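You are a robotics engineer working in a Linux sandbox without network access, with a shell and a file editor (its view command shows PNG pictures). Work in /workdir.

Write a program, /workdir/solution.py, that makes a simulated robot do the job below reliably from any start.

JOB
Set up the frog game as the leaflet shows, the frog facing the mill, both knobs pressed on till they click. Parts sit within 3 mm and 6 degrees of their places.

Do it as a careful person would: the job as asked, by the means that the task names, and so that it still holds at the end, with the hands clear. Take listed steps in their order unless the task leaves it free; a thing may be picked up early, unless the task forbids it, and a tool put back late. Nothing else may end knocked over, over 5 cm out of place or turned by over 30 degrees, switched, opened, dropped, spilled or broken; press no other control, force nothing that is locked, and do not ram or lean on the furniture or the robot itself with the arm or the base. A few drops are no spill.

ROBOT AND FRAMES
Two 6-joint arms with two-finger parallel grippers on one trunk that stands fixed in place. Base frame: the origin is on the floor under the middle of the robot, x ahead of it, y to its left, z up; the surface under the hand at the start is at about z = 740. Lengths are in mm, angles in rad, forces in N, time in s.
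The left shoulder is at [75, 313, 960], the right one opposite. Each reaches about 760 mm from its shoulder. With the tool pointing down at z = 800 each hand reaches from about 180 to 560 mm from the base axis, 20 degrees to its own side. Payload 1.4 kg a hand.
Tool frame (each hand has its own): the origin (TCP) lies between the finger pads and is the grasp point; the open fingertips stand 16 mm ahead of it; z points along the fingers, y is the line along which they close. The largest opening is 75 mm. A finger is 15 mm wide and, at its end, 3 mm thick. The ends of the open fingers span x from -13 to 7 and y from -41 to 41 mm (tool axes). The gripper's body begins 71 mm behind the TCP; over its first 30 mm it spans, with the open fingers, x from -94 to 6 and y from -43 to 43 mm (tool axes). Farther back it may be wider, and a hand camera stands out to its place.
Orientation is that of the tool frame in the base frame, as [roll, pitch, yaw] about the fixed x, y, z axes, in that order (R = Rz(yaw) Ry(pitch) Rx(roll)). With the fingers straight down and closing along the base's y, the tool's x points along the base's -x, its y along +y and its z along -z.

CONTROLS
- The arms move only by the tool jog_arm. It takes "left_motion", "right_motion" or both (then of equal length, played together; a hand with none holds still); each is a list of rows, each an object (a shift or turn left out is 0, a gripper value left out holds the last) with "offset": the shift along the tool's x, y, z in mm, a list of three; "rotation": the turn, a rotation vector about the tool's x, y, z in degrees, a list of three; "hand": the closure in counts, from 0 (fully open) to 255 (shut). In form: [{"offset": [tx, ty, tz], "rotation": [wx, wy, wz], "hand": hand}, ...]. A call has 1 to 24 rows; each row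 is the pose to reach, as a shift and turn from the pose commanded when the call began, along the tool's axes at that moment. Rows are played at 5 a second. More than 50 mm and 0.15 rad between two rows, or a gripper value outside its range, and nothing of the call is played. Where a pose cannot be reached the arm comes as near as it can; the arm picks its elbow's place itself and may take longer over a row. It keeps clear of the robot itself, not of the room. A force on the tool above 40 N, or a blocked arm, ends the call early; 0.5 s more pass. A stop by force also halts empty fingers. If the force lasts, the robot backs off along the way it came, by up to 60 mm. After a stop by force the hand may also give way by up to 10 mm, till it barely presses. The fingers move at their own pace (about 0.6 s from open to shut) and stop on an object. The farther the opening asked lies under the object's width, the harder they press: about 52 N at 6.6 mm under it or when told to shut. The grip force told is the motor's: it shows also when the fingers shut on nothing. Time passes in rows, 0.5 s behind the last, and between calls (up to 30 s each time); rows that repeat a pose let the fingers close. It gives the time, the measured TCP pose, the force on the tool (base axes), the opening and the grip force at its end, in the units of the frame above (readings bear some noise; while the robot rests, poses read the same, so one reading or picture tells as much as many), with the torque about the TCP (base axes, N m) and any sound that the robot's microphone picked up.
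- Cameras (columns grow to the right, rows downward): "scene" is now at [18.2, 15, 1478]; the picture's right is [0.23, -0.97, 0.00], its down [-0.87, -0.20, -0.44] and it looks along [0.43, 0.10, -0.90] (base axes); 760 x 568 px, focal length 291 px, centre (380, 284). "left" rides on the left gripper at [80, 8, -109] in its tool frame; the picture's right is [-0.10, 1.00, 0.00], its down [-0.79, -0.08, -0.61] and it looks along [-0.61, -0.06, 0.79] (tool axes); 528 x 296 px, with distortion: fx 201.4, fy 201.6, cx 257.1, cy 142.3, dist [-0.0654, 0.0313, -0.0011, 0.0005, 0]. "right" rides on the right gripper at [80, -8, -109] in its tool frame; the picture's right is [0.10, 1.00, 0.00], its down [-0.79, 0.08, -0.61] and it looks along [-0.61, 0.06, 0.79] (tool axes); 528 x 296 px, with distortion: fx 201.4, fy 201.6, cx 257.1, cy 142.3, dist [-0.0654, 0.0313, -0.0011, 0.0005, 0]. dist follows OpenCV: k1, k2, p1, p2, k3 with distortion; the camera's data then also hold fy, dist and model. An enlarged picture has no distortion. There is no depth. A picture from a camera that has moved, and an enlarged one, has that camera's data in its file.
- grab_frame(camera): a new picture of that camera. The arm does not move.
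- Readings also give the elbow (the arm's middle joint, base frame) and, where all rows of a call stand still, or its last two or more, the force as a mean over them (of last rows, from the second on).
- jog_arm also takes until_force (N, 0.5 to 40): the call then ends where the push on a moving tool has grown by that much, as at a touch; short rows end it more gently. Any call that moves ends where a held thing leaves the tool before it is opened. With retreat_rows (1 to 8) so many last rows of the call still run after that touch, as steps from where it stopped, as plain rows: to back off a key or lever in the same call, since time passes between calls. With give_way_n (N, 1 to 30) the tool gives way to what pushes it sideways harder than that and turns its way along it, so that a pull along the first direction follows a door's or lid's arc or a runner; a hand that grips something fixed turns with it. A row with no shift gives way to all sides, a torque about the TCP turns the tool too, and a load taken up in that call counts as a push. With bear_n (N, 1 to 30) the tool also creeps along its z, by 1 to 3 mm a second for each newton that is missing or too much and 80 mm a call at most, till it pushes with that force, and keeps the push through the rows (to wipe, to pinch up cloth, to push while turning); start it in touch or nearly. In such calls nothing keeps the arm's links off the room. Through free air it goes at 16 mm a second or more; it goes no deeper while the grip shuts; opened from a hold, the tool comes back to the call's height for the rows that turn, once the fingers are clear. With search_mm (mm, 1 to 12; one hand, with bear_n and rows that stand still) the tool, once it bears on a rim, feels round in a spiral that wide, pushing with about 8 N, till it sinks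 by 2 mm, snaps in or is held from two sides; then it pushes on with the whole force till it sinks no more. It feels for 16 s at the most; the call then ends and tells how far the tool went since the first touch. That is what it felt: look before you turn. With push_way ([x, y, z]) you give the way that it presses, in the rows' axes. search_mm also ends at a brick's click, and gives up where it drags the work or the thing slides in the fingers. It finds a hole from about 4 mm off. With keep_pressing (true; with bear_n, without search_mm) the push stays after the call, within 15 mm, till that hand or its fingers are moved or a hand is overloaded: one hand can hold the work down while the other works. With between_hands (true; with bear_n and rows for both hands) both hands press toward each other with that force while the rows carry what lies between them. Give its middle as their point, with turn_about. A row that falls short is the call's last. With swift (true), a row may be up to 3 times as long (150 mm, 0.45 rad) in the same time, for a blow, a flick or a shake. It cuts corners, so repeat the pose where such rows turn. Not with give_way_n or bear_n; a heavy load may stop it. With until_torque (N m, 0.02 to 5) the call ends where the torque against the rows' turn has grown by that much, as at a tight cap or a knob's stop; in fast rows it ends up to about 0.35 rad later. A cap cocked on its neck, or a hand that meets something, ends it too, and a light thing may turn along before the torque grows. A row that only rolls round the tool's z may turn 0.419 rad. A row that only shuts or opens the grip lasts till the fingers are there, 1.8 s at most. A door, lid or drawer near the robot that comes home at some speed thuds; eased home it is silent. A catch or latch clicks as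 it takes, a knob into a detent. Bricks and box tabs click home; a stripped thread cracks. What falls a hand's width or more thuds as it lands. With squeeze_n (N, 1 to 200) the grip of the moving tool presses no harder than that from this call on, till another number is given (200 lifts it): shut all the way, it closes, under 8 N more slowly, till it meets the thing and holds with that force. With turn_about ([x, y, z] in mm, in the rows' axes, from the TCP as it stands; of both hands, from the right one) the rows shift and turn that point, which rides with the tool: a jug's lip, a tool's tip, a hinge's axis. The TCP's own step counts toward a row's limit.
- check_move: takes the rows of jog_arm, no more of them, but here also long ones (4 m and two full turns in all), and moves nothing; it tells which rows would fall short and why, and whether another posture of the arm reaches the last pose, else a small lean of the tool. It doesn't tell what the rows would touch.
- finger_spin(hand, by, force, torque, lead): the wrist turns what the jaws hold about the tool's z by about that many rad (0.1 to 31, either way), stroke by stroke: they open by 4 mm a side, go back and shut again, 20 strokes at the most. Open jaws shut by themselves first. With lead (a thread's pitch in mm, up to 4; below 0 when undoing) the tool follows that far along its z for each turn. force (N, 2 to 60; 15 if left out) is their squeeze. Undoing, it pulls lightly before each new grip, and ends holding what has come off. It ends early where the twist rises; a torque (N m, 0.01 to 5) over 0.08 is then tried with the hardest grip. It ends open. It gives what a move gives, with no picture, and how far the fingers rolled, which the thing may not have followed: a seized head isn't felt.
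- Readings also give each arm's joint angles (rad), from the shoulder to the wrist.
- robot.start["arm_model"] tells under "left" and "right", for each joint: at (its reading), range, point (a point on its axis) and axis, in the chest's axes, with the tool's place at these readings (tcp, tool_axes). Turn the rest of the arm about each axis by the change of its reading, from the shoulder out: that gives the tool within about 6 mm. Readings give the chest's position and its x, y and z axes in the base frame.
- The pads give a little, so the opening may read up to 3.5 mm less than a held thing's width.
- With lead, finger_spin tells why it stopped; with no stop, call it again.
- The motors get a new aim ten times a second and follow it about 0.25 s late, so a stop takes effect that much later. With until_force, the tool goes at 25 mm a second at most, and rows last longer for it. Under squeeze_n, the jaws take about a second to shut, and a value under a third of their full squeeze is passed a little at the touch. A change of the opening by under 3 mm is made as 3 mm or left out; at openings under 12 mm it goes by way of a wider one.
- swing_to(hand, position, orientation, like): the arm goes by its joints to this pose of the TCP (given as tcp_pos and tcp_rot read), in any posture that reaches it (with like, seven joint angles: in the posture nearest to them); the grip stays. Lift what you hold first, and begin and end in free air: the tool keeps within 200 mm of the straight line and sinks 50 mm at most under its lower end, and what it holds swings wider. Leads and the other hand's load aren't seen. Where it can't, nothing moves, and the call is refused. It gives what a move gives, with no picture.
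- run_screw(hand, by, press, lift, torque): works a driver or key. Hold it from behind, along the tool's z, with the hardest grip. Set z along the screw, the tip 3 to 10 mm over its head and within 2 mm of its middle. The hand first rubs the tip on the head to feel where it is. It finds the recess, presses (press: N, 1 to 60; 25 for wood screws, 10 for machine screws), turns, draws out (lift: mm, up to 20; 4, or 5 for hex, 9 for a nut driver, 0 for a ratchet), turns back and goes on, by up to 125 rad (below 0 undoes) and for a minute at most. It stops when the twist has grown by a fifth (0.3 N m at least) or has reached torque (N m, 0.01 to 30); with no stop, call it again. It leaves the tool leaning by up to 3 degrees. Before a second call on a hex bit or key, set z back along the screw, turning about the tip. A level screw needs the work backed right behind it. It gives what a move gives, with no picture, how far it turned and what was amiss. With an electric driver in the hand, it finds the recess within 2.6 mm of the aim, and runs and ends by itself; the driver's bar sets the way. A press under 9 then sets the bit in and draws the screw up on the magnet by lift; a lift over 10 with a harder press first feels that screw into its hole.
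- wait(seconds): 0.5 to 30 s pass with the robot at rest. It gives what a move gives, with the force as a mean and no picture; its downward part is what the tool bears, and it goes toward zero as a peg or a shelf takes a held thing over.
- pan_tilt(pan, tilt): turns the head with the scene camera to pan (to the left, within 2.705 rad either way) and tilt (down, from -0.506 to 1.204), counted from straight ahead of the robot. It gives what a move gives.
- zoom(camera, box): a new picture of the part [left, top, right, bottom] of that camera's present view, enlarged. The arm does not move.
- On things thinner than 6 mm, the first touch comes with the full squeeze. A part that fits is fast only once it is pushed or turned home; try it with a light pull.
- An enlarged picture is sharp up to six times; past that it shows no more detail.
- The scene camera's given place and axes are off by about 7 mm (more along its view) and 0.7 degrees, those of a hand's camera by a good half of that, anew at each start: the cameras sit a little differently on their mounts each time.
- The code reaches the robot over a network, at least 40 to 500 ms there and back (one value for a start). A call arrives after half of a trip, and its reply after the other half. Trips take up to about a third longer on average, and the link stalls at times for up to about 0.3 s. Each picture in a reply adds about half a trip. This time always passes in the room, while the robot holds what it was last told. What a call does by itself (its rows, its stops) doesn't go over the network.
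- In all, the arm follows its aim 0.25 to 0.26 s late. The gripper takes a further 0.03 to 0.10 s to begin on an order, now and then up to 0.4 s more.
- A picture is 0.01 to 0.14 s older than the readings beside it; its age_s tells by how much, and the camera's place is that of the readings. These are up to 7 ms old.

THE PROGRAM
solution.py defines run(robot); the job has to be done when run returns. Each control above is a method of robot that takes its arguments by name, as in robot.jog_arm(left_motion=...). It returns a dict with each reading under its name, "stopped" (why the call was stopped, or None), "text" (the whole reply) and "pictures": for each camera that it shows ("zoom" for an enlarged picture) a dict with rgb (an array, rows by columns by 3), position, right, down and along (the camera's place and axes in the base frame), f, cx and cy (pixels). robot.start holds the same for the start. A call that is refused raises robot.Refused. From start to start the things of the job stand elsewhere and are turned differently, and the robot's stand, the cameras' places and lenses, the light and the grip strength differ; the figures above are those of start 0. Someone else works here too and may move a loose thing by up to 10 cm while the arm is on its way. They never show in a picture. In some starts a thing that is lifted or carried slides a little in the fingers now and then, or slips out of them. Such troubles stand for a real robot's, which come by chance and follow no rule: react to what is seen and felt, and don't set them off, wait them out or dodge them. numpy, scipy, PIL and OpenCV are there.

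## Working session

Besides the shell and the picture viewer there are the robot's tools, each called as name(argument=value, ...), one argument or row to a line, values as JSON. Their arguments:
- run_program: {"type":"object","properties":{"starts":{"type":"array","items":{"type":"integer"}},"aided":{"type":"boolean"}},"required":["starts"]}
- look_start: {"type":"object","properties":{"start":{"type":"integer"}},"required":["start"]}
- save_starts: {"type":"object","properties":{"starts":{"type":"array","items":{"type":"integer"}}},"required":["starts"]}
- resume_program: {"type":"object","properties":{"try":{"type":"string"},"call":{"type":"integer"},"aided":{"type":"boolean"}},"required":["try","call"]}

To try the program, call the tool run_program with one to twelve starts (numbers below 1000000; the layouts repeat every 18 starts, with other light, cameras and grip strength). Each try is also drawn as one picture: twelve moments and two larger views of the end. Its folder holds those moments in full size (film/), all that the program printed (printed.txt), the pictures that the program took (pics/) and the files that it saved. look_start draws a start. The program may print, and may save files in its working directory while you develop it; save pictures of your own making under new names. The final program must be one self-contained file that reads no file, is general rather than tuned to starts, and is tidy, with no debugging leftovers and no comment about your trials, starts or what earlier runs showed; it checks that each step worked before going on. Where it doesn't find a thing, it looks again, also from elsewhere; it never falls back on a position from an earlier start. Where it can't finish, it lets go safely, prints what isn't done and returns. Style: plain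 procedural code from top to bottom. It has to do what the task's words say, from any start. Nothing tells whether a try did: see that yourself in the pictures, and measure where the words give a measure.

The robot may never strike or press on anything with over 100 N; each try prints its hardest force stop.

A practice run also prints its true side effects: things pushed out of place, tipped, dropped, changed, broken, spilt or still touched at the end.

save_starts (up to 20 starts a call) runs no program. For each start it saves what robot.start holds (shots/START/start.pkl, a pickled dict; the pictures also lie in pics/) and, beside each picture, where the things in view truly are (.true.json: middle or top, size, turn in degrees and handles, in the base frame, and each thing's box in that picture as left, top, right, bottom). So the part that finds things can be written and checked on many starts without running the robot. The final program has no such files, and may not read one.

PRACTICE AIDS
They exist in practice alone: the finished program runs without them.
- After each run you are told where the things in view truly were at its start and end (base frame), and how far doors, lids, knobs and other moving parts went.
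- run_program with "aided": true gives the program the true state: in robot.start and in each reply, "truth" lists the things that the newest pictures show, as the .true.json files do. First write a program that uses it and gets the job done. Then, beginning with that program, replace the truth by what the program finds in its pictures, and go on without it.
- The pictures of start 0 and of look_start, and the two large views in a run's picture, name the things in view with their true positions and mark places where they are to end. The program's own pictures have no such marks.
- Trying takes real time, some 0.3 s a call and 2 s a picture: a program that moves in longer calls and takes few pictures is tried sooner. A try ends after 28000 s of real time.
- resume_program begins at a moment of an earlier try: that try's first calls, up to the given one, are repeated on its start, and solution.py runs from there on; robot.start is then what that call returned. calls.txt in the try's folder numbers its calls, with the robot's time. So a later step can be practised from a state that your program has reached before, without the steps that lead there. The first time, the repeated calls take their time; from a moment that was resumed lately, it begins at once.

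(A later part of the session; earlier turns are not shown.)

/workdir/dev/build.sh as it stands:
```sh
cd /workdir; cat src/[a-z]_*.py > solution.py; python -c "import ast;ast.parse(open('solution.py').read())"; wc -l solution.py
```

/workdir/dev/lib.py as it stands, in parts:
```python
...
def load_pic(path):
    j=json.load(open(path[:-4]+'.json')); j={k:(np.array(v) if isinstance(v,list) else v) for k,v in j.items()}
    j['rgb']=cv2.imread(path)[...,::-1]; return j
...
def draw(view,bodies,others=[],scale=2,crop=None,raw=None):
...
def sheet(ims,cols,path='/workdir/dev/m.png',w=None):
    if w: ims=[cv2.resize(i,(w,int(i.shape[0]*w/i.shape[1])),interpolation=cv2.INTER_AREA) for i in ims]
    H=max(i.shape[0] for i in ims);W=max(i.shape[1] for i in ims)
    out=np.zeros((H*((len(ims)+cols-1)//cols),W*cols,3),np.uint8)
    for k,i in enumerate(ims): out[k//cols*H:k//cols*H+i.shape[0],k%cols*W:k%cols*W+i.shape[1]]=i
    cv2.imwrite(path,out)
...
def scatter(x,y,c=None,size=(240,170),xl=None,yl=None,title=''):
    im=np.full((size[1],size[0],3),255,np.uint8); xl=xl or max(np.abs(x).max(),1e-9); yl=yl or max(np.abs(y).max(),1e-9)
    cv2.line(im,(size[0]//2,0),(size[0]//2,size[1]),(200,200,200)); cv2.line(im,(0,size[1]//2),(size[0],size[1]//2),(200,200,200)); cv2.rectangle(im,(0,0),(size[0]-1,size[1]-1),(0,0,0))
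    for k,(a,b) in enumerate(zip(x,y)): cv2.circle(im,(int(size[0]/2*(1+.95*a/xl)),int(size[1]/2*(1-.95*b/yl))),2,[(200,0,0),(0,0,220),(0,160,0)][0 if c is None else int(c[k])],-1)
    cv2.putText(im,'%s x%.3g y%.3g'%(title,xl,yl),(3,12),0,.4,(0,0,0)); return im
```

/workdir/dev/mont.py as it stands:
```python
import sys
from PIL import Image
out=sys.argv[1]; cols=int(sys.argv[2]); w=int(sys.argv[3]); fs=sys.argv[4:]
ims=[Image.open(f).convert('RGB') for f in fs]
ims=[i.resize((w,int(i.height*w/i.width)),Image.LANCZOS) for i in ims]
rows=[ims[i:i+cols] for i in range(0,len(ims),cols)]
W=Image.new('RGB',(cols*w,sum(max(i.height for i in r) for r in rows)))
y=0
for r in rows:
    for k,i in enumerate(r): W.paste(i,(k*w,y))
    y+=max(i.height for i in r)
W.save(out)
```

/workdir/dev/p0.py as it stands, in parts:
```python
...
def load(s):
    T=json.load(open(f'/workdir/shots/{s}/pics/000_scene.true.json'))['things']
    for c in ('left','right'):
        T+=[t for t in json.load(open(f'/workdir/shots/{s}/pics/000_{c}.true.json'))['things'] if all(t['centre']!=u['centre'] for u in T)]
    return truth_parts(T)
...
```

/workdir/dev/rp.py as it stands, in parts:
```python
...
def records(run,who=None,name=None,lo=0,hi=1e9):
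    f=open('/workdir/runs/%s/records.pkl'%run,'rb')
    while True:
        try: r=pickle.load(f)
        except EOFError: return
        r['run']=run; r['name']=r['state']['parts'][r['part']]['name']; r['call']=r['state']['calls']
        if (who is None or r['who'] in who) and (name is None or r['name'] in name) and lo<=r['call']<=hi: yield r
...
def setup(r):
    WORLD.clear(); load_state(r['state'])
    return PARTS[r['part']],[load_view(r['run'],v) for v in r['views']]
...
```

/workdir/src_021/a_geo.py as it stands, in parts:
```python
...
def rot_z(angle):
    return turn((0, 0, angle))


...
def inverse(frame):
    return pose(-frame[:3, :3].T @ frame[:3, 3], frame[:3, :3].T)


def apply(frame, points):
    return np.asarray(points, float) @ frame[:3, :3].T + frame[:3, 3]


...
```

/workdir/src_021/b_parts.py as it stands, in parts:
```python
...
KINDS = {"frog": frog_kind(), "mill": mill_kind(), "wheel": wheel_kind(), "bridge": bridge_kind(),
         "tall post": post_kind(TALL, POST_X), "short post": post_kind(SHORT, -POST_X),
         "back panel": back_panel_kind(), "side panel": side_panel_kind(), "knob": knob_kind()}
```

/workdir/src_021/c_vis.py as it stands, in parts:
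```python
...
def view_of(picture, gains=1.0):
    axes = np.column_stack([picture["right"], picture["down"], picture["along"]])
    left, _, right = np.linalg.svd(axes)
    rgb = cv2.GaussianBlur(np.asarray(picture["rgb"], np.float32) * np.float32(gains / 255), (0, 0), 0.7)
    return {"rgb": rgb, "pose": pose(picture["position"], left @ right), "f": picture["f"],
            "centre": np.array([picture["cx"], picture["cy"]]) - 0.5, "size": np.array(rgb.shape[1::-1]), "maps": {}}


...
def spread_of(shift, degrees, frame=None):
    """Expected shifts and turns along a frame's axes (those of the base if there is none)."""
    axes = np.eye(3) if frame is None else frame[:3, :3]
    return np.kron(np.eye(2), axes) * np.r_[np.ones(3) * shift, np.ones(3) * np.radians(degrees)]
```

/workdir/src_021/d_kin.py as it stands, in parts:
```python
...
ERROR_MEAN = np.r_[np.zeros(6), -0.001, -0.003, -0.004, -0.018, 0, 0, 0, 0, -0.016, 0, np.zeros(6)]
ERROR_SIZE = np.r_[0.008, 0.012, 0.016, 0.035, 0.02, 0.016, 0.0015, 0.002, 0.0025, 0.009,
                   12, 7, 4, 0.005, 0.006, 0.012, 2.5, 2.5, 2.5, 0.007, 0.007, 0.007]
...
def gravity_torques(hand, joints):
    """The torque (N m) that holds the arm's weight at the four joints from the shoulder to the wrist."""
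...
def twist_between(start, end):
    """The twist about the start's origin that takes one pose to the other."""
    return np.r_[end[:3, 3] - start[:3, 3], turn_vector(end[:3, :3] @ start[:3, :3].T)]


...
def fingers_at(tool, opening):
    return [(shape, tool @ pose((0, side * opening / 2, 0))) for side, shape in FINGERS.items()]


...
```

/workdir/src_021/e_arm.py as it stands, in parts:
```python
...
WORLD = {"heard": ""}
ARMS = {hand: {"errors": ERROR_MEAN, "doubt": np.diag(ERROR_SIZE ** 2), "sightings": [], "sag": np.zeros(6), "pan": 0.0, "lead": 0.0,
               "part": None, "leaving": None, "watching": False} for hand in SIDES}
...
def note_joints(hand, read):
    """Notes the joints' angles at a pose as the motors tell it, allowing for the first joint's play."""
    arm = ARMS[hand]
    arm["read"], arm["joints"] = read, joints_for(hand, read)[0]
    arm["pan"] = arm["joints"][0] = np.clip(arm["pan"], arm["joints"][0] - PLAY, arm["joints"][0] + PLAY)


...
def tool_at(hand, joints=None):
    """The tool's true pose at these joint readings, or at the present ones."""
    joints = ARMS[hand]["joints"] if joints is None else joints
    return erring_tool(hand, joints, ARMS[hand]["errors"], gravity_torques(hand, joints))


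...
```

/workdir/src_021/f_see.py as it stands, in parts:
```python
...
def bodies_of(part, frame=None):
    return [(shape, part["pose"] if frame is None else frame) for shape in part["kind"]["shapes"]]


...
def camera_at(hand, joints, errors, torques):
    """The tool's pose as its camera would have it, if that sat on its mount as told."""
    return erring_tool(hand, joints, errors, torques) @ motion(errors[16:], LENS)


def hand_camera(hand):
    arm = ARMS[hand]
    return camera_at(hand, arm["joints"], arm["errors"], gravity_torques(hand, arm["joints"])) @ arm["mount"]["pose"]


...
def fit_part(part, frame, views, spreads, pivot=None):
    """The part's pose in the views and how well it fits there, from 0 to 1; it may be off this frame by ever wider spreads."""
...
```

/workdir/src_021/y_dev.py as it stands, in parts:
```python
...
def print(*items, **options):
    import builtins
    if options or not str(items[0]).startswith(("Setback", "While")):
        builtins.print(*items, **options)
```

```bash
cd /workdir && awk '$1>=128 && $1<=139' runs/021_start0/log.txt | cut -c1-170; awk '$1>=470 && $1<=486' runs/021_start7/log.txt | cut -c1-150; ls runs/021_start0/fit_1[23]* runs/021_start7/fit_4[678]*; python dev/mont.py dev/m.png 4 400 runs/021_start0/fit_13[2369]*tallpost.jpg runs/021_start7/fit_4[78]*bridge.jpg
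```

```text
128 follow board [374.4  -2.6 774. ] 0.26 0.94
129 STEP tall post at [ 102. -142.] 3
129 watch left 122 1.60 [-131.6   37.4   60.8] [ 5.7 -5.7 -6. ]
131 sight left 0.56 [-1.9 -1.3 -4.4 -1.2  0.5 -0.2] [2.  2.6 1.3]
133 fit inspect tall post 0.89 0 ((l 0.92 150) (s 0.85 150)) [ 1.9  0.6 -4.3  0.3  0.3  0.5] [-3.1  2.9 -4. ]
133 confirm left 2 tall post 0.89 [572.1 456.7 747.8] up [10. -0.  0.] rivals () [-3.1  2.9 -4. ]
135 fit look_closer tall post 0.88 0 ((l 0.92 150) (s 0.83 150)) [ 0.6 -0.  -0.5  0.1  0.1  0.2] [-2.7  2.9 -4.4]
136 PLAN tall post left 17.57 False 24 [10.7  0.  62.6] [-8.8  0.   4.7] (46 46)
139 fit come_to tall post 0.71 1 ((l 0.75 150)) [-25.1  -1.9  -4.7  -2.8   3.2   0.2] [-28.    0.9 -11.2]
139 fit mistaken short post 0.24 0 ((l 0.24 150)) [0. 0. 0. 0. 0. 0.] [187.9  66.8 -21.5]
139 SETBACK the tall post is no longer where it was seen 
470 fit look_closer bridge 0.82 0 ((s 0.82 150)) [-2.   1.  -0.2  0.1  0.2 -0.1] [-2.2 -1.8 -0.3]
470 DRAW bridge [ 736.3 -370.5  748.7] [-140.7   52.1    0. ] [ 6.4 -0.6 -7.6]
473 fit come_to bridge 0.75 0 ((r 0.75 150)) [ 0.2 -4.1  0.8  0.1  0.1 -0.1] [-1.9 -5.9  0.6]
474   settled 0 1.81
475 fit come_to bridge 0.74 0 ((r 0.74 150)) [-0.5  2.2  0.1 -0.   0.   0.6] [-2.5 -3.9  0.7]
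476   settled 0 1.45
477 pressed [-4.2  0.5 -2.4]
478 drawn [-24.1   2.3 -17.7]
481 CHECKPOINT 617.20 1171.21 90.57
482 follow board [373.3 -22.  774. ] -0.73 0.95
484 confirm scene 1 bridge 0.22 [ 674.7 -355.8  740. ] up [ 0.  0. 10.] rivals ((bridg [ 0.  0. 10.] 0.18 -0.04) (bridg [ 0.  0. 10.] 0.22 -0.04)) [-3
485 confirm scene 1 bridge 0.20 [ 677.5 -334.1  740. ] up [ 0.  0. 10.] rivals ((bridg [ 0.  0. 10.] 0.25 -0.02) (bridg [ 0.  0. 10.] 0.18 -0.03)) [-2
486 confirm scene 1 bridge 0.81 [ 729.7 -367.1  748.4] up [10.  -0.   0.2] rivals ((bridg [10.  -0.   0.2] 0.81 -0.00) (bridg [10.  -0.   0.2] 0.81 -0
486 STEP bridge at [-40. -86.] 4
486 watch right 108 1.00 [-132.    -7.4   81.5] [ 2.7  5.8 -7.6]
runs/021_start0/fit_120_left_sight.jpg
runs/021_start0/fit_122_left_sight.jpg
runs/021_start0/fit_123_left_tallpost.jpg
runs/021_start0/fit_124_scene_tallpost.jpg
runs/021_start0/fit_125_left_tallpost.jpg
runs/021_start0/fit_126_scene_tallpost.jpg
runs/021_start0/fit_131_left_sight.jpg
runs/021_start0/fit_132_left_tallpost.jpg
runs/021_start0/fit_133_scene_tallpost.jpg
runs/021_start0/fit_134_left_tallpost.jpg
runs/021_start0/fit_135_scene_tallpost.jpg
runs/021_start0/fit_139_left_shortpost.jpg
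runs/021_start0/fit_139_left_tallpost.jpg
runs/021_start7/fit_462_right_sight.jpg
runs/021_start7/fit_463_right_bridge.jpg
runs/021_start7/fit_464_scene_bridge.jpg
runs/021_start7/fit_465_right_bridge.jpg
runs/021_start7/fit_466_scene_bridge.jpg
runs/021_start7/fit_470_scene_bridge.jpg
runs/021_start7/fit_473_right_bridge.jpg
runs/021_start7/fit_475_right_bridge.jpg
runs/021_start7/fit_489_right_sight.jpg
```

View /workdir/dev/m.png

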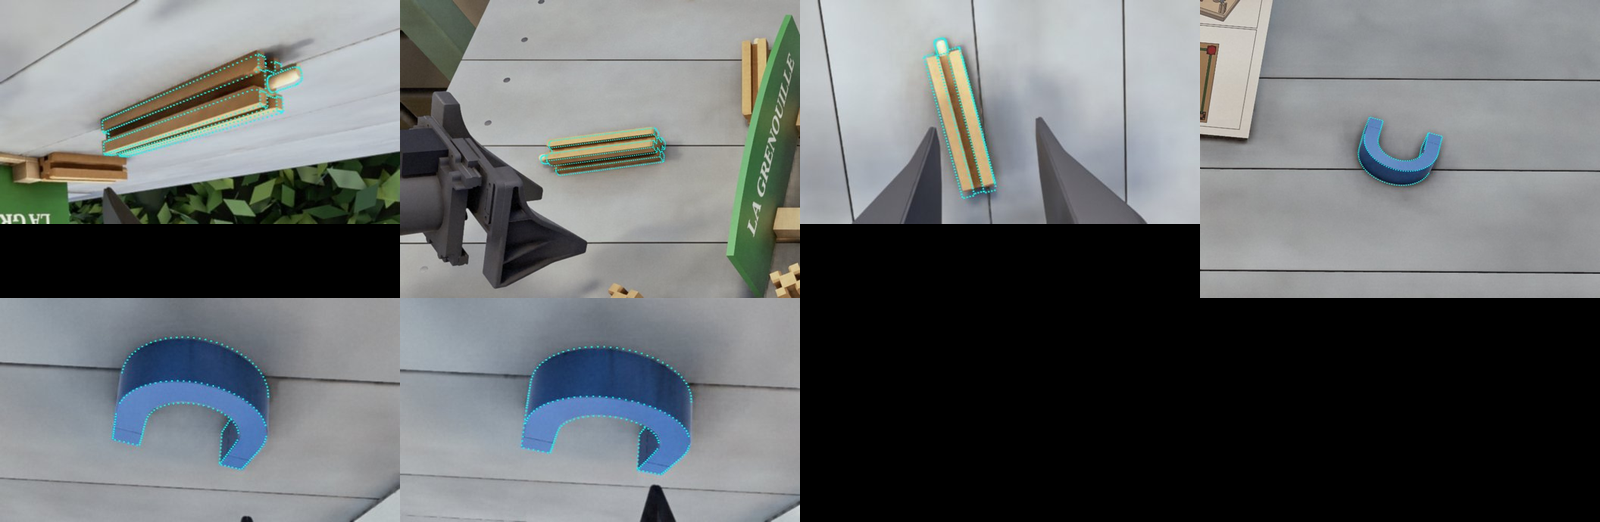

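```bash
cd /workdir && cat src/d_kin.py | sed -n 1,105p; cat > /tmp/d.py <<'E'
exec(open('/workdir/dev/rp.py').read())
for r in records('021_start0',['come_to'],None,130,200):
    a=r['state']['arms']['left']; print(r['call'],a['joints'],a['aim']-a['joints'],(a['errors']/ERROR_SIZE).round(1) if r['call']<145 else '',r['truth'])
E
python /tmp/d.py
```

```text
# ---------------------------------------------------------------- the arms' geometry

SIDES = {"left": 1.0, "right": -1.0}
OTHER = {"left": "right", "right": "left"}
UPPER_ARM, FOREARM, FOREARM_BEND = 264.0, np.hypot(245, 60), np.arctan2(60, 245)
WRIST_LINK, TOOL_LENGTH, TOOL_OFFSET = 74.0, 166.3, 44.0
JOINT_LOW = np.array([-2.58, -1.535, 0.035, -1.535, -1.535, -2.059])
JOINT_HIGH = np.array([2.58, 2.059, 3.054, 1.535, 1.535, 2.059])
LEVEL_TOOL = np.array([[0, 0, 1.0], [0, 1, 0], [-1, 0, 0]])
# An arm's errors: 6 joint offsets, the flex of 4 joints under gravity, and twists of its foot and of its camera's mount.
ERROR_MEAN = np.r_[np.zeros(6), -0.001, -0.003, -0.004, -0.018, 0, 0, 0, 0, -0.016, 0, np.zeros(6)]
ERROR_SIZE = np.r_[0.008, 0.012, 0.016, 0.035, 0.02, 0.016, 0.0015, 0.002, 0.0025, 0.009,
                   12, 7, 4, 0.005, 0.006, 0.012, 2.5, 2.5, 2.5, 0.007, 0.007, 0.007]


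def shoulder(hand):
    return np.array([60.0, 300.0 * SIDES[hand], 960.0])


def joints_for(hand, tool, offsets=0.0):
    """Joint angles for one tool pose or many, and the slack to the nearest limit of reach or joint (about mm)."""
    x, y, z = np.moveaxis(tool[..., :3, 3] - TOOL_LENGTH * tool[..., :3, 2] - TOOL_OFFSET * tool[..., :3, 0] - shoulder(hand), -1, 0)
    pan = np.arctan2(y, x)
    ahead = np.cos(pan) * tool[..., 0, 2] + np.sin(pan) * tool[..., 1, 2]
    across = np.cos(pan)[..., None] * tool[..., 1, :3] - np.sin(pan)[..., None] * tool[..., 0, :3]
    pitch = np.arctan2(-tool[..., 2, 2], ahead)
    out, up = np.hypot(x, y) - 20 - WRIST_LINK * np.cos(pitch), z + WRIST_LINK * np.sin(pitch)
    span = np.hypot(out, up)
    bend = np.arccos(np.clip((span ** 2 - UPPER_ARM ** 2 - FOREARM ** 2) / (2 * UPPER_ARM * FOREARM), -1, 1))
    lift = np.arctan2(out, up) - np.arctan2(FOREARM * np.sin(bend), UPPER_ARM + FOREARM * np.cos(bend))
    elbow = bend + FOREARM_BEND
    joints = np.stack([pan, lift, elbow, pitch + np.pi / 2 - lift - elbow, np.arcsin(np.clip(across[..., 2], -1, 1)),
                       np.arctan2(across[..., 0], across[..., 1])], axis=-1) - offsets
    return joints, np.minimum(UPPER_ARM + FOREARM - span, 150 * np.minimum(joints - JOINT_LOW, JOINT_HIGH - joints).min(axis=-1))


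def arm_chain(hand, joints):
    """The places of the shoulder, elbow, and both wrist joints, and the tool's pose."""
    pan, lift, elbow, pitch, yaw, roll = joints
    slopes = np.array([np.pi / 2, lift, lift + elbow - FOREARM_BEND, lift + elbow + pitch])
    links = np.c_[np.sin(slopes) * np.cos(pan), np.sin(slopes) * np.sin(pan), np.cos(slopes)]
    points = shoulder(hand) + np.cumsum(links * np.array([[20], [UPPER_ARM], [FOREARM], [WRIST_LINK]]), axis=0)
    axes = rot_z(pan) @ rot_y(slopes[3] - np.pi / 2) @ rot_z(yaw) @ rot_x(roll) @ LEVEL_TOOL
    return points, pose(points[3] + TOOL_LENGTH * axes[:, 2] + TOOL_OFFSET * axes[:, 0], axes)


def joint_rates(hand, joints):
    """The tool's twist for each joint's turn (6 x 6)."""
    points, tool = arm_chain(hand, joints)
    across = rot_z(joints[0])[:, 1]
    axes = np.array([Z, across, across, across, np.cross(unit(points[3] - points[2]), across), tool[:3, 2]])
    on_axes = np.vstack([shoulder(hand), points, points[3]])
    return np.vstack([np.cross(axes, tool[:3, 3] - on_axes).T, axes.T])


def gravity_torques(hand, joints):
    """The torque (N m) that holds the arm's weight at the four joints from the shoulder to the wrist."""
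    points, tool = arm_chain(hand, joints)
    middles = np.vstack([(points[:3] + points[1:]) / 2, points[3] + 45 * tool[:3, 2]])
    weights = 0.00981 * np.array([1.4, 1.0, 0.45, 1.1])
    across = np.array([-np.sin(joints[0]), np.cos(joints[0]), 0])
    axes = np.array([across, across, across, np.cross(unit(points[3] - points[2]), across)])
    levers = np.array([weights[k:] @ (middles[k:] - points[k]) for k in range(4)])
    return axes[:, 0] * levers[:, 1] - axes[:, 1] * levers[:, 0]


def joint_errors(errors, torques):
    return errors[:6] + np.r_[0, errors[6:10] * torques, 0]


def erring_tool(hand, joints, errors, torques):
    """Where the tool truly is at these joint readings, given the arm's errors."""
    return motion(errors[10:16], shoulder(hand)) @ arm_chain(hand, joints + joint_errors(errors, torques))[1]


def twist_between(start, end):
    """The twist about the start's origin that takes one pose to the other."""
    return np.r_[end[:3, 3] - start[:3, 3], turn_vector(end[:3, :3] @ start[:3, :3].T)]


def upright_tool(position, yaw, lean):
    """The tool with its closing line level, heading along yaw, its fingers leaning forward from straight down."""
    return pose(position, rot_z(yaw) @ rot_y(-lean) @ np.diag([-1.0, 1.0, -1.0]))


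def finger_shape(side, spacing):
    """A finger in the tool's axes with the jaws shut; each cut is (z, back x, inner y, outer y)."""
    cuts = [(16, -3.5, 0, 2.6), (-10, -27, 0.9, 7.4), (-36, -50, 1.8, 16.5), (-55, -90, 2.5, 23.5), (-70, -92, 3, 24)]
    slices = [box((back, 7), (side * inner, side * outer), [z]) for z, back, inner, outer in cuts]
    return solid([np.vstack(pair) for pair in zip(slices, slices[1:])], spacing)


def outer_points(shape):
    return np.vstack([shape["corners"], shape["edges"][:, :3], shape["skin"][:, :3]])


FINGERS = {side: finger_shape(side, 1.5) for side in (1, -1)}
FINGER_POINTS = {side: outer_points(finger_shape(side, 5)) for side in (1, -1)}
HAND_BODY = solid([box((-96, 8), (-45, 45), (-94, -68)), lathe([(32, -94), (32, -200)], sides=8) + (-TOOL_OFFSET, 0, 0),
                   box((-94, -70), (-16, 16), (-114, -94))], 9)
HAND_CAMERAS = {hand: solid([box((-20, 80), (4 * side, 12 * side), (-130, -120)),
                             apply(pose((88, 8 * side, -121), rot_y(-0.66)), box((-12, 12), (-13, 13), (-12, 12)))], 5)
                for hand, side in SIDES.items()}
BODY_POINTS = {hand: np.vstack([outer_points(HAND_BODY), outer_points(HAND_CAMERAS[hand])]) for hand in SIDES}
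LINKS = [solid([lathe([(radius, -30), (radius, length + 30)], sides=8)], 20)
139 [0.12 1.3  0.51 1.36 0.49 1.69] [ 0.   -0.02  0.03 -0.03  0.01  0.01] [ 0.5  1.5 -0.2 -2.3  0.5  1.1 -0.3 -0.2 -3.4 -2.  -1.8  1.2  0.5 -1.1 -3.1  0.8 -0.6 -0.5 -1.2  1.  -0.   0.7] [-28.04   0.9  -11.24]
155 [0.11 1.28 0.49 1.4  0.38 1.68] [ 0.   -0.01  0.03 -0.02  0.    0.  ]  [-24.56   2.2  -11.1 ]
177 [0.11 1.33 0.54 1.31 0.38 1.68] [ 0.  0. -0. -0.  0.  0.]  [-18.18   2.29 -11.89]
197 [0.11 1.29 0.49 1.42 0.39 1.68] [ 0.   -0.03  0.05 -0.05  0.01  0.01]  [-27.26  -2.61  -4.78]
```

```bash
cd /workdir && grep -E "sight left|come_to tall|travel miss|TEXT" runs/021_start0/log.txt | awk '$1<240' | sed 's/  */ /g' | cut -c1-130; python dev/mont.py dev/m.png 3 528 runs/021_start0/fit_1[23][01]_left_sight.jpg runs/021_start0/fit_155_left_tallpost.jpg runs/021_start0/fit_14[6-8]_left*.jpg; grep -n "def learn_arm" -A22 src/h_board.py
```

```text
24 sight left 0.91 [ 0.6 5.6 6.2 -1.2 -4.8 -0.6] [0.7 1. 1.5]
26 sight left 0.91 [-1.2 -0.9 -2.6 -0.2 0.1 0.4] [0.9 0.6 1.4]
28 sight left 0.93 [-1.3 -2.7 -1.6 -0.3 -0. -0.1] [0.5 0.8 1.1]
30 sight left 0.92 [-0.4 5.1 -0.2 -0.2 -0.2 0.1] [0.5 1. 0.6]
32 sight left 0.58 [-2.8 1.4 -2.3 0.4 0.3 0.1] [0.6 0.5 0.4]
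34 sight left 0.94 [ 0.5 1.5 -1. -0. 0.1 0.2] [0.4 0.4 0.3]
36 sight left 0.91 [-0.6 0.6 -0.5 -0.2 0.2 0. ] [0.8 0.7 0.8]
57 sight left 0.91 [-1.1 -0.5 0.6 0.1 0.1 -0.1] [0.3 0.4 0.6]
95 fit come_to tall post 0.83 0 ((l 0.83 150)) [-1.6 3.6 0.2 0.1 0.1 0.1] [-4.3 4.8 0.7]
97 fit come_to tall post 0.92 0 ((l 0.92 150)) [ 0. -1.9 -0.7 0.1 0.1 -0.2] [-4.2 2.8 0. ]
105 TEXT left hand out of reach, approached as far as the arm can: row 2 (row 2: joint 4 at its end (1 is at the shoulder); short 
109 TEXT left hand out of reach, approached as far as the arm can: row 2 (row 2: joint 4 at its end (1 is at the shoulder); short 
120 sight left 0.00 [0. 0. 0. 0. 0. 0.] [2.3 2.3 2.7]
122 sight left 0.51 [ 0.4 0.4 -1.6 0.3 -0.2 0.1] [1.6 1.7 1.5]
131 sight left 0.56 [-1.9 -1.3 -4.4 -1.2 0.5 -0.2] [2. 2.6 1.3]
139 fit come_to tall post 0.71 1 ((l 0.75 150)) [-25.1 -1.9 -4.7 -2.8 3.2 0.2] [-28. 0.9 -11.2]
147 sight left 0.54 [ 1.2 0.3 3.2 0. -0.2 0.2] [1.9 2.5 1.2]
155 fit come_to tall post 0.90 1 ((l 0.94 150)) [-20.9 -1.1 -6.9 -1.6 2.8 0.3] [-24.6 2.2 -11.1]
163 sight left 0.47 [-1.7 -0.3 -2.2 -0.7 0.3 -0.4] [1.8 2.4 1.3]
165 sight left 0.00 [0. 0. 0. 0. 0. 0.] [2.4 2.7 2.3]
167 sight left 0.00 [0. 0. 0. 0. 0. 0.] [2.6 2.8 2.5]
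169 sight left 0.56 [ 3.8 2.2 -2.9 -1.2 -0.7 0.5] [1.8 2.2 0.8]
177 fit come_to tall post 0.90 1 ((l 0.94 150)) [-15.3 -2. -7. -1.2 1.8 0.6] [-18.2 2.3 -11.9]
185 sight left 0.49 [ 1.2 -0.4 -1.5 -0.4 0.1 0.4] [1.8 2.3 1.2]
187 sight left 0.00 [0. 0. 0. 0. 0. 0.] [2.2 2.5 2. ]
189 sight left 0.00 [0. 0. 0. 0. 0. 0.] [2.1 2.1 2.3]
191 sight left 0.00 [0. 0. 0. 0. 0. 0.] [2.4 2.6 2.1]
197 fit come_to tall post 0.44 1 ((l 0.48 150)) [-20.4 -4.4 -1.2 -3.6 -1.2 2.5] [-27.3 -2.6 -4.8]
204 sight left 0.55 [ 0.5 0.4 2.2 0.3 -0.1 0.1] [1.7 2.3 1.1]
212 fit come_to tall post 0.88 1 ((l 0.92 150)) [-21.2 -2.2 -6.5 -1.6 2.1 0.5] [-24.1 2.1 -11.8]
221 sight left 0.56 [ 0. 0.2 2. 0.1 -0.2 0. ] [1.7 2.2 1.1]
229 fit come_to tall post 0.88 1 ((l 0.92 150)) [-19.6 -2. -6. -1.7 1.8 0.5] [-22.9 1.9 -10.7]
237 sight left 0.51 [ 1. -0.1 -1.5 -0.6 -0.1 0.4] [1.7 2.1 1.1]
41:def learn_arm(hand):
42-    """Shows the board to the hand's camera from several sides, to learn how the arm's readings err."""
43-    side = SIDES[hand]
44-    for offset, yaw, lean in LOOKS:
45-        tool = upright_tool(WORLD["board"][:3, 3] + np.multiply(offset, (1, side, 1)), side * yaw, lean)
46-        if reach(hand, tool)[1] > 5:
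47-            travel(hand, tool, WIDEST)
48-            sight_board(hand)
49-    park(hand)
50-
51-
52-def slide_board(goal, grips):
53-    """Slides the board to the goal in strokes; grips holds the tools' poses in the board's frame.
54-
55-    The wrists are soft, so each arm is told the force it has to bring, which grows while the board lags.
56-    The board sticks when it is nudged, so all strokes are long ones.
57-    """
58-    way = unit(goal[:3, 3] - WORLD["board"][:3, 3])
59-    forces = dict.fromkeys(SIDES, 3.0)
60-    for _ in range(12):
61-        before = WORLD["board"]
62-        twist = twist_between(before, goal)
63-        left = twist[:3] @ way
```

View /workdir/dev/m.png

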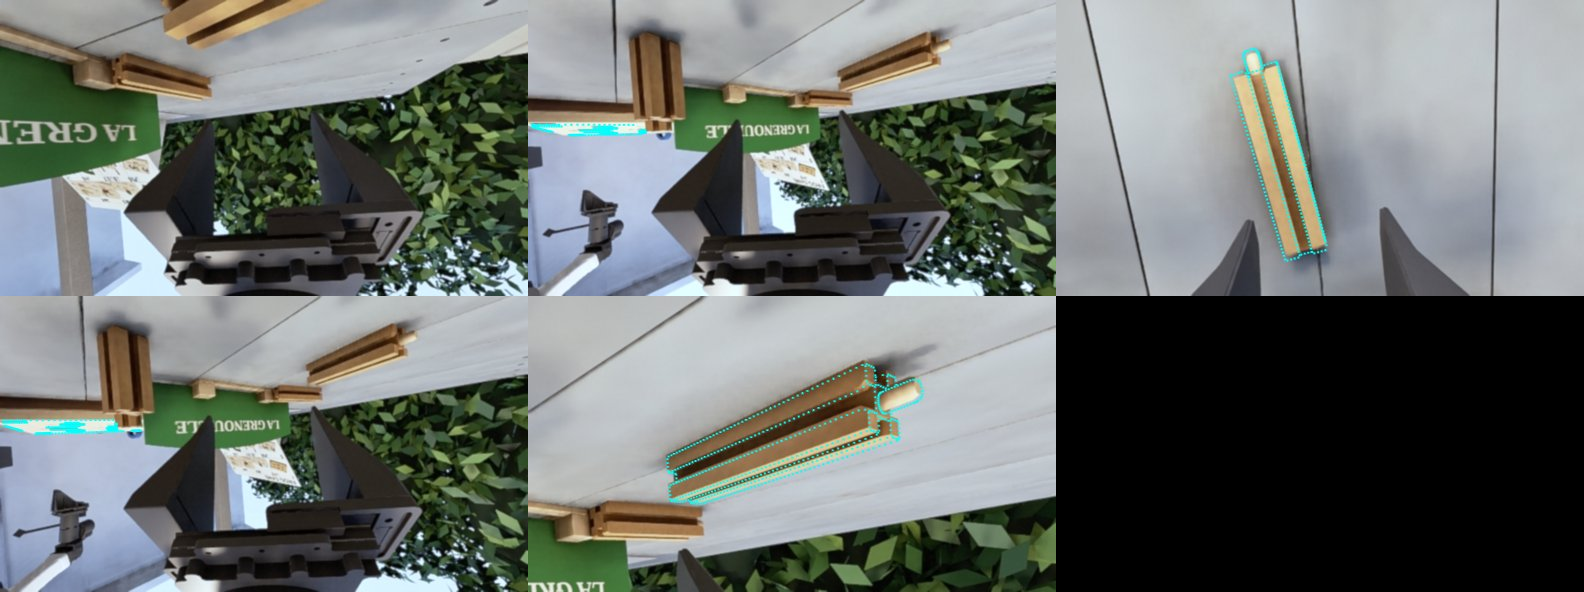

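```bash
cd /workdir && cat > dev/e4.py <<'E'
exec(open('/workdir/dev/rp.py').read())
rows=[]
for run in sorted(glob.glob('/workdir/runs/01[89]_*')+glob.glob('/workdir/runs/02*_*')):
    run=run.split('/')[-1]
    if not os.path.exists('/workdir/runs/%s/records.pkl'%run): continue
    for r in records(run,['come_to']):
        if isinstance(r['truth'],str) or r['best'][1]<0.6: continue
        h=r['views'][0]['camera']; a=r['state']['arms'][h]; j=a['joints']
        m=KINDS[r['name']]['hull']['middle']; d=apply(r['best'][0],m)-apply(r['frame'],m)
        e=r['truth'] @ rot_z(j[0])
        rows.append((run,r['call'],h,j,gravity_torques(h,j),e,a['errors']))
pickle.dump(rows,open('/tmp/e4.pkl','wb'))
J=np.array([r[3] for r in rows]); T=np.array([r[4] for r in rows]); E=np.array([r[5] for r in rows]); S=np.array([r[2]=='left' for r in rows])
print(len(rows)); ims=[]
for k,n in ((0,'radial'),(1,'tang')):
    for x,t in ((T[:,2],'pitch torque'),(J[:,4],'yaw'),(J[:,5],'roll'),(J[:,2]-1.3,'elbow-1.3')):
        ims.append(scatter(x,np.clip(E[:,k],-30,30),S,(380,280),yl=30,title=n+' '+t))
sheet(ims,4)
E
python dev/e4.py
```

```text
1401
```

View /workdir/dev/m.png

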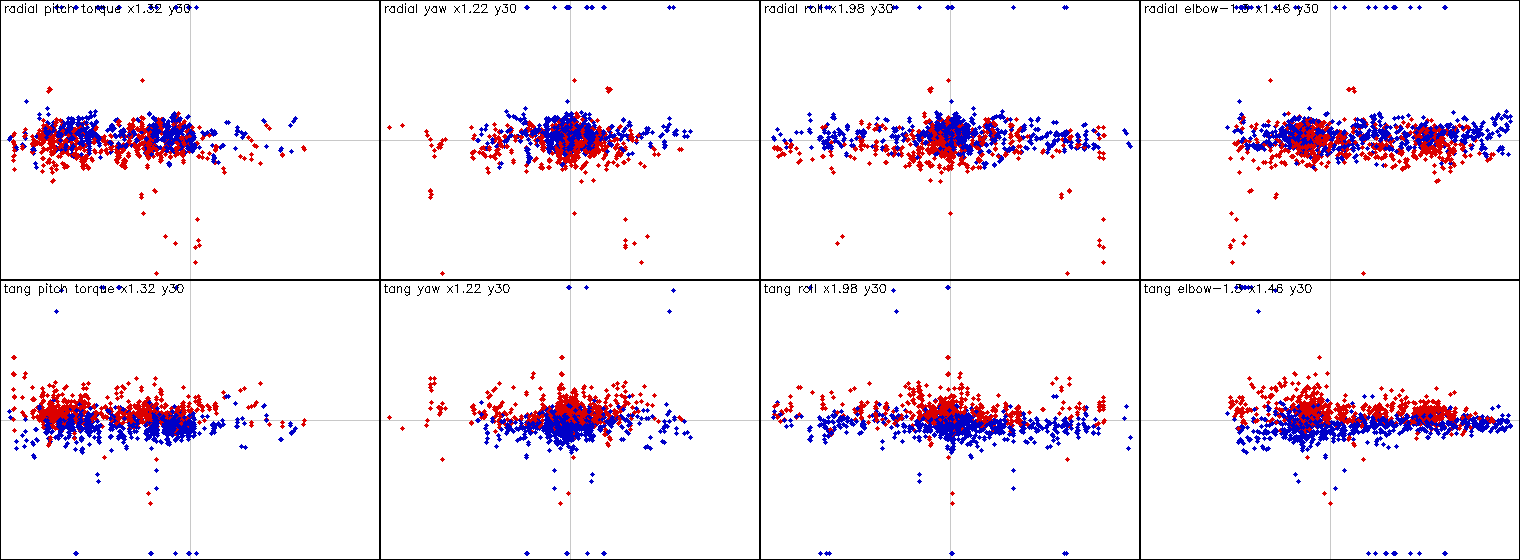

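```bash
cd /workdir && cat > /tmp/d.py <<'E'
exec(open('/workdir/dev/rp.py').read())
rows=pickle.load(open('/tmp/e4.pkl','rb'))
for r in rows:
    if -40<r[5][0]<-9 and abs(r[5][1])<15: print(r[0],r[1],r[2][0],r[3],r[5].round(),(r[6][:10]-ERROR_MEAN[:10])/ERROR_SIZE[:10])
print()
for r in rows:
    if r[3][2]<0.6 and abs(r[5][0])<9 and abs(r[3][5])>1: print(r[0],r[1],r[2][0],r[3],r[5].round())
E
python /tmp/d.py | cut -c1-170 | head -30
```

```text
020_start2 98 l [ 0.35  1.11  0.67  1.15 -0.95  1.32] [-11.   8.  -1.] [ 0.52  0.98 -0.12 -0.08 -0.75  0.86  0.7   0.54 -1.17 -0.13]
020_start2 101 l [ 0.31  1.1   0.86  0.89 -0.94  1.23] [-12.   7.  -1.] [ 0.52  0.98 -0.12 -0.08 -0.75  0.86  0.7   0.54 -1.17 -0.13]
020_start4 440 l [-0.26  0.28  2.18 -0.09  0.16 -0.21] [-9.  3. -0.] [ 0.32  1.09  0.02  0.08  0.65  3.12  0.69  0.3  -1.44  0.24]
020_start4 475 l [-0.13  0.28  2.16 -0.08  0.08 -0.11] [-9.  4.  1.] [ 0.32  1.08 -0.11  0.15  0.67  3.15  0.7   0.28 -1.77  0.39]
021_start0 139 l [0.12 1.3  0.51 1.36 0.49 1.69] [-28.   4. -11.] [ 0.5   1.5  -0.18 -2.27  0.49  1.1   0.38  1.34 -1.77 -0.03]
021_start0 155 l [0.11 1.28 0.49 1.4  0.38 1.68] [-24.   5. -11.] [ 0.49  1.72 -0.42 -2.29  0.39  1.02  0.43  0.93 -1.77 -0.03]
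021_start0 177 l [0.11 1.33 0.54 1.31 0.38 1.68] [-18.   4. -12.] [ 0.5   4.53 -2.09 -2.36  0.33  0.86  0.87 -0.61 -2.94 -2.64]
021_start0 212 l [0.07 1.29 0.49 1.41 0.38 1.64] [-24.   4. -12.] [ 0.51  2.75 -1.39 -2.11  0.37  0.93  0.6   0.39 -2.17 -1.06]
021_start0 229 l [0.07 1.28 0.51 1.4  0.38 1.64] [-23.   4. -11.] [ 0.48  2.73 -1.4  -2.11  0.35  0.93  0.6   0.36 -2.16 -1.01]
021_start0 280 l [ 0.21  1.18  0.6   1.29  0.44 -1.24] [-23.   2. -12.] [ 0.52  3.   -1.57 -2.07  0.31  0.91  0.64  0.27 -2.05 -0.92]
021_start0 300 l [ 0.23  1.19  0.62  1.2   0.53 -1.18] [-22.   4. -12.] [ 0.52  3.   -1.57 -2.07  0.31  0.91  0.64  0.27 -2.05 -0.92]
021_start10 405 l [0.11 1.2  0.5  1.2  0.03 0.  ] [-17.   3.  -6.] [ 0.55  0.85 -0.99 -1.41 -1.89  1.41  0.34  0.67 -1.52 -0.33]
021_start2 98 l [ 0.35  1.12  0.64  1.17 -0.94  1.32] [-12.   9.  -1.] [ 0.57  0.7  -0.16 -0.07 -0.76  0.9   0.6   0.33 -1.1  -0.32]
021_start2 102 l [ 0.31  1.09  0.86  0.9  -0.94  1.23] [-13.   7.  -1.] [ 0.57  0.7  -0.16 -0.07 -0.76  0.9   0.6   0.33 -1.1  -0.32]Traceback (most recent call last):
  File "/tmp/d.py", line 5, in <module>
    print()
    ~~~~~^^
  File "/workdir/src/y_dev.py", line 134, in print
    if options or not str(items[0]).startswith(("Setback", "While")):
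                          ~~~~~^^^
IndexError: tuple index out of range
```

```bash
cd /workdir && cat > /tmp/d.py <<'E'
exec(open('/workdir/dev/rp.py').read())
rows=[r for r in pickle.load(open('/tmp/e4.pkl','rb')) if np.abs(r[5]).max()<29]
J=np.array([r[3] for r in rows]); T=np.array([r[4] for r in rows]); E=np.array([r[5] for r in rows]); S=np.array([r[2]=='left' for r in rows]); O=np.array([r[6] for r in rows])
c=np.where(O[:,3]<-0.03,1,np.where(O[:,3]>0.03,2,0))
ims=[scatter(J[:,3],E[:,0],c,(500,330),yl=30,title='radial vs pitch joint (red offset<-.03, green >.03)'),scatter(J[:,1],E[:,0],c,(500,330),yl=30,title='radial vs lift'),scatter(J[:,2]-1,E[:,0],c,(500,330),yl=30,title='radial vs elbow-1')]
sheet(ims,3)
for r in rows:
    if r[3][2]<0.62 and r[2]=='left': print(r[0][1:],r[1],r[3],r[5].round(),r[6][1:4])
E
python /tmp/d.py | cut -c1-170 | awk 'NR%2' | head -24
```

```text
20_start3 561 [-0.07  1.19  0.55  0.98 -0.    0.02] [-1.  2.  0.] [ 0.02 -0.01  0.01]
20_start3 592 [-0.    1.19  0.61  1.03  0.01  0.01] [-0. -1. -0.] [ 0.02 -0.01  0.01]
20_start3 618 [ 0.06  1.22  0.59  1.02 -0.    0.02] [-1. -1.  1.] [ 0.02 -0.01  0.01]
20_start4 677 [-0.32  1.24  0.57  0.92 -0.03 -0.03] [-2.  4.  0.] [0.01 0.   0.  ]
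20_start8 228 [ 0.77  1.29  0.57  1.47 -0.55 -1.28] [-7.  5. -2.] [ 0.03 -0.   -0.03]
20_start8 487 [-0.24  1.29  0.59  0.68  0.03  0.76] [-4.  3. -0.] [ 0.01  0.01 -0.03]
21_start0 155 [0.11 1.28 0.49 1.4  0.38 1.68] [-24.   5. -11.] [ 0.02 -0.01 -0.08]
21_start0 212 [0.07 1.29 0.49 1.41 0.38 1.64] [-24.   4. -12.] [ 0.03 -0.02 -0.07]
21_start0 280 [ 0.21  1.18  0.6   1.29  0.44 -1.24] [-23.   2. -12.] [ 0.04 -0.03 -0.07]
21_start10 349 [-0.01  1.11  0.59  1.2   0.04 -0.01] [ 5.  2. -1.] [ 0.01 -0.02 -0.05]
21_start10 378 [0.12 1.15 0.59 1.16 0.03 0.01] [ 2.  2. -0.] [ 0.01 -0.02 -0.05]
21_start10 425 [0.11 1.17 0.54 1.18 0.03 0.  ] [ 3.  2. -1.] [ 0.01 -0.01 -0.05]
21_start2 337 [ 0.1   1.35  0.59  0.19  0.02 -0.01] [-2.  5.  0.] [ 0.01 -0.01 -0.01]
```

View /workdir/dev/m.png

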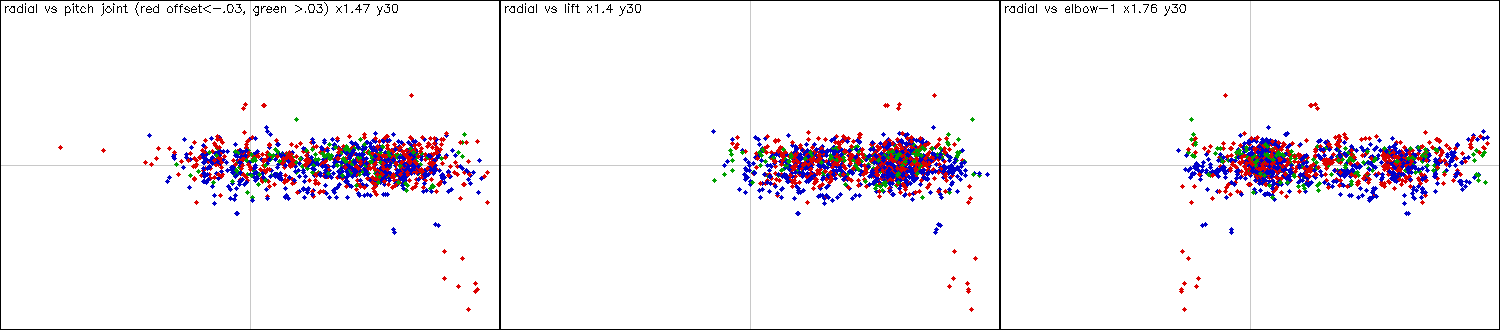

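```bash
cd /workdir && cat > /tmp/d.py <<'E'
exec(open('/workdir/dev/rp.py').read())
rs=list(records('021_start0',['come_to'],None,90,360))
e0=rs[0]['state']['arms']['left']['errors']
for r in rs:
    a=r['state']['arms']['left']; j=a['joints']; T=gravity_torques('left',j)
    if r['views'][0]['camera']!='left': continue
    d=twist_between(camera_at('left',j,e0,T),camera_at('left',j,a['errors'],T))
    print(r['call'],j,d*[1,1,1,57,57,57],r['truth'].round())
E
python /tmp/d.py | cut -c1-170 | awk 'NR<6||NR>15' ; grep "^405 " runs/021_start10/log.txt | cut -c1-150
```

```text
95 [ 0.13  0.87  1.    1.32  0.13 -1.41] [0. 0. 0. 0. 0. 0.] [-4.  5.  1.]
97 [ 0.14  0.9   1.12  1.17  0.14 -1.39] [0. 0. 0. 0. 0. 0.] [-4.  3.  0.]
139 [0.12 1.3  0.51 1.36 0.49 1.69] [-0.43  0.07 -1.71 -0.18  0.04  0.03] [-28.   1. -11.]
155 [0.11 1.28 0.49 1.4  0.38 1.68] [-0.05  0.16 -1.18 -0.23 -0.05  0.05] [-25.   2. -11.]
177 [0.11 1.33 0.54 1.31 0.38 1.68] [-1.28  0.02 -3.98 -0.87 -0.38  0.13] [-18.   2. -12.]
344 [-0.19  0.24  2.3   0.22  0.34 -0.6 ] [ 1.82  0.42 -0.1  -0.32  0.18  0.07] [-2.  1.  0.]
405 fit come_to back panel 0.92 1 ((l 0.96 56)) [-16.8   0.9  -6.4  -1.    4.9   0.4] [-16.9   1.2  -5.6]
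405 SETBACK the back panel is no longer where it was seen 
```

```bash
cd /workdir && cp solution.py dev/keep_solution.py && sed -n '136,141p' runs/021_start0/calls.txt | cut -c1-100 && cat > solution.py <<'E'
def run(robot):
    print(robot.start["text"][:900])
    robot.zoom(camera="left", box=[0, 0, 528, 296])
    print(robot.wait(seconds=3)["text"][:420])
    robot.zoom(camera="left", box=[0, 0, 528, 296])
    robot.grab_frame(camera="scene")
E
```

```text
136 181.7 s jog_arm
137 186.9 s jog_arm
138 190.9 s jog_arm
139 191.0 s zoom
140 195.6 s jog_arm
141 195.7 s zoom
```

resume_program(
  try="021_start0",
  call=138,
)

```text
start 0: the program ran to its end; ended at 196 s after 4 calls; force stops 0; side effects: none; picture: runs/022_start0/film.png
truly, at the start (base frame, mm): tall post middle [511.0, 350.0, 794.0], turned -93.0 degrees; short post middle [396.0, 269.0, 769.0], turned -63.0 degrees; tall post middle [574.0, 432.0, 794.0], turned -84.0 degrees; short post middle [378.0, 405.0, 769.0], turned -110.0 degrees; back panel middle [540.0, 310.0, 792.0], turned 0.0 degrees; side panel middle [540.0, 260.0, 784.0], turned 0.0 degrees; side panel middle [540.0, 210.0, 784.0], turned 0.0 degrees; cast frog middle [655.0, -268.0, 773.0], turned -99.0 degrees; mill frame middle [560.0, -236.0, 763.0], turned -128.0 degrees; paddle wheel middle [446.0, -243.0, 753.0], turned -56.0 degrees; bridge middle [603.0, -369.0, 767.0], turned -104.0 degrees; bridge middle [496.0, -341.0, 767.0], turned -119.0 degrees; post knob middle [375.0, -271.0, 754.0], turned -117.0 degrees; post knob middle [387.0, -341.0, 754.0], turned -69.0 degrees
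truly, at the end (base frame, mm): tall post middle [656.0, 359.0, 752.0], turned 92.0 degrees; short post middle [396.0, 269.0, 769.0], turned -63.0 degrees; tall post middle [564.0, 494.0, 752.0], turned 99.0 degrees; short post middle [378.0, 405.0, 769.0], turned -110.0 degrees; back panel middle [540.0, 310.0, 792.0], turned 0.0 degrees; side panel middle [540.0, 260.0, 784.0], turned 0.0 degrees; side panel middle [540.0, 210.0, 784.0], turned 0.0 degrees; cast frog middle [655.0, -268.0, 773.0], turned -99.0 degrees; mill frame middle [560.0, -236.0, 763.0], turned -128.0 degrees; paddle wheel middle [446.0, -243.0, 753.0], turned -56.0 degrees; bridge middle [603.0, -369.0, 767.0], turned -104.0 degrees; bridge middle [496.0, -341.0, 767.0], turned -119.0 degrees; post knob middle [375.0, -271.0, 754.0], turned -117.0 degrees; post knob middle [387.0, -341.0, 754.0], turned -69.0 degrees
time: 190.9
left_tcp_pos: [566.9, 477.2, 826.8]
left_tcp_rot: [-3.039, -0.478, 1.537]
left_wrist_force: [2.7, 0.2, -0.4]
left_ft_torque: [-0.07, 0.05, 0.01]
left_grip_width: 46.7
left_grasp_force: 0.0
left_joint angles: [-0.117, 1.3, 0.0, 0.525, 1.354, 2.059, -1.686]
left_elbow: [332.0, 332.2, 1031.2]
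right_tcp_pos: [249.2, -524.0, 989.4]
right_tcp_rot: [3.133, 0.054, 2.849]
right_wrist_force: [-1.4, 0.1, -1.1]
right_ft_torque: [0.0, 0.01, -0.01]
right_grip_width: 22.4
right_grasp_force: 0.0
right_joint angles: [-0.813, 0.187, 0.0, 1.576, 1.337, 1.536, -0.52]
right_elbow: [106.9, -350.0, 1219.1]
left joints allow a turn about the tool's z of: [0.349, 0.0]
chest position: [-0.0, -0.1, 960.1]
chest axes: [[1.0, 0.0, 0.0], [0.0, 1.0, 0.0], [0.0, 0.0, 1.0]]
head pan, tilt: [0.0, 1.03]
time: 194.8
left_tcp_pos: [569.4, 477.2, 826.5]
left_tcp_rot: [-3.053, -0.48, 1.544]
left_wrist_force: [4.0, -0.5, -0.6]
left_mean force: [4.78, 0.2, -0.66]
left_ft_torque: [-0.01, -0.01, 0.0]
left_grip_width: 46.7
left_grasp_force: 0.0
left_joint angles: [-0.117, 1.297, 0.0, 0.531, 1.339, 2.058, -1.686]
left_elbow: [332.0, 332.2, 1031.2]
right_tcp_pos: [249.2, -524.0, 989.4]
right_tcp_rot: [3.133, 0.054, 2.849]
righ
```

```bash
cd /workdir && sh dev/build.sh && ls runs/022_start0/pics | tail -8 && cat > /tmp/d.py <<'E'
exec(open('/workdir/dev/rp.py').read())
r=[r for r in records('021_start0',['come_to'],None,139,139)][0]
part,views=setup(r)
ims=[]
for p in sorted(glob.glob('/workdir/runs/022_start0/pics/*_zoom.png'))[-2:]:
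    pic=load_pic(p); v=dict(view_of(pic,WORLD['gains']['left']),camera='left')
    note_joints('left',v['pose']@inverse(ARMS['left']['mount']['pose'])); v['pose']=hand_camera('left')
    f,s=fit_part(part,r['frame'],[v],r['spreads']+[spread_of((15,15,8),(3,3,7))])
    print(p[-14:],pic.get('age_s'),ARMS['left']['joints'],s,twist_between(r['frame'],f)*[1,1,1,57,57,57])
    ims.append(draw(v,bodies_of(part,r['frame'])+fingers_at(tool_at('left'),46.7),[],1))
ims.append(cv2.imread(sorted(glob.glob('/workdir/runs/022_start0/pics/*_scene.png'))[-1]))
sheet(ims,3,w=528)
E
python /tmp/d.py
```

```text
2551 solution.py
166_zoom.json
166_zoom.png
168_zoom.json
168_zoom.png
169_scene.json
169_scene.png
s/166_zoom.png 0.046 [0.12 1.31 0.51 1.36 0.49 1.68] 0.8330286222927793 [-24.94  -2.23  -4.43  -2.75   3.31   0.21]
s/168_zoom.png 0.033 [0.12 1.31 0.51 1.35 0.49 1.69] 0.9239258804028808 [ 1.81  2.75  0.37 -0.22  0.08 -0.15]
```

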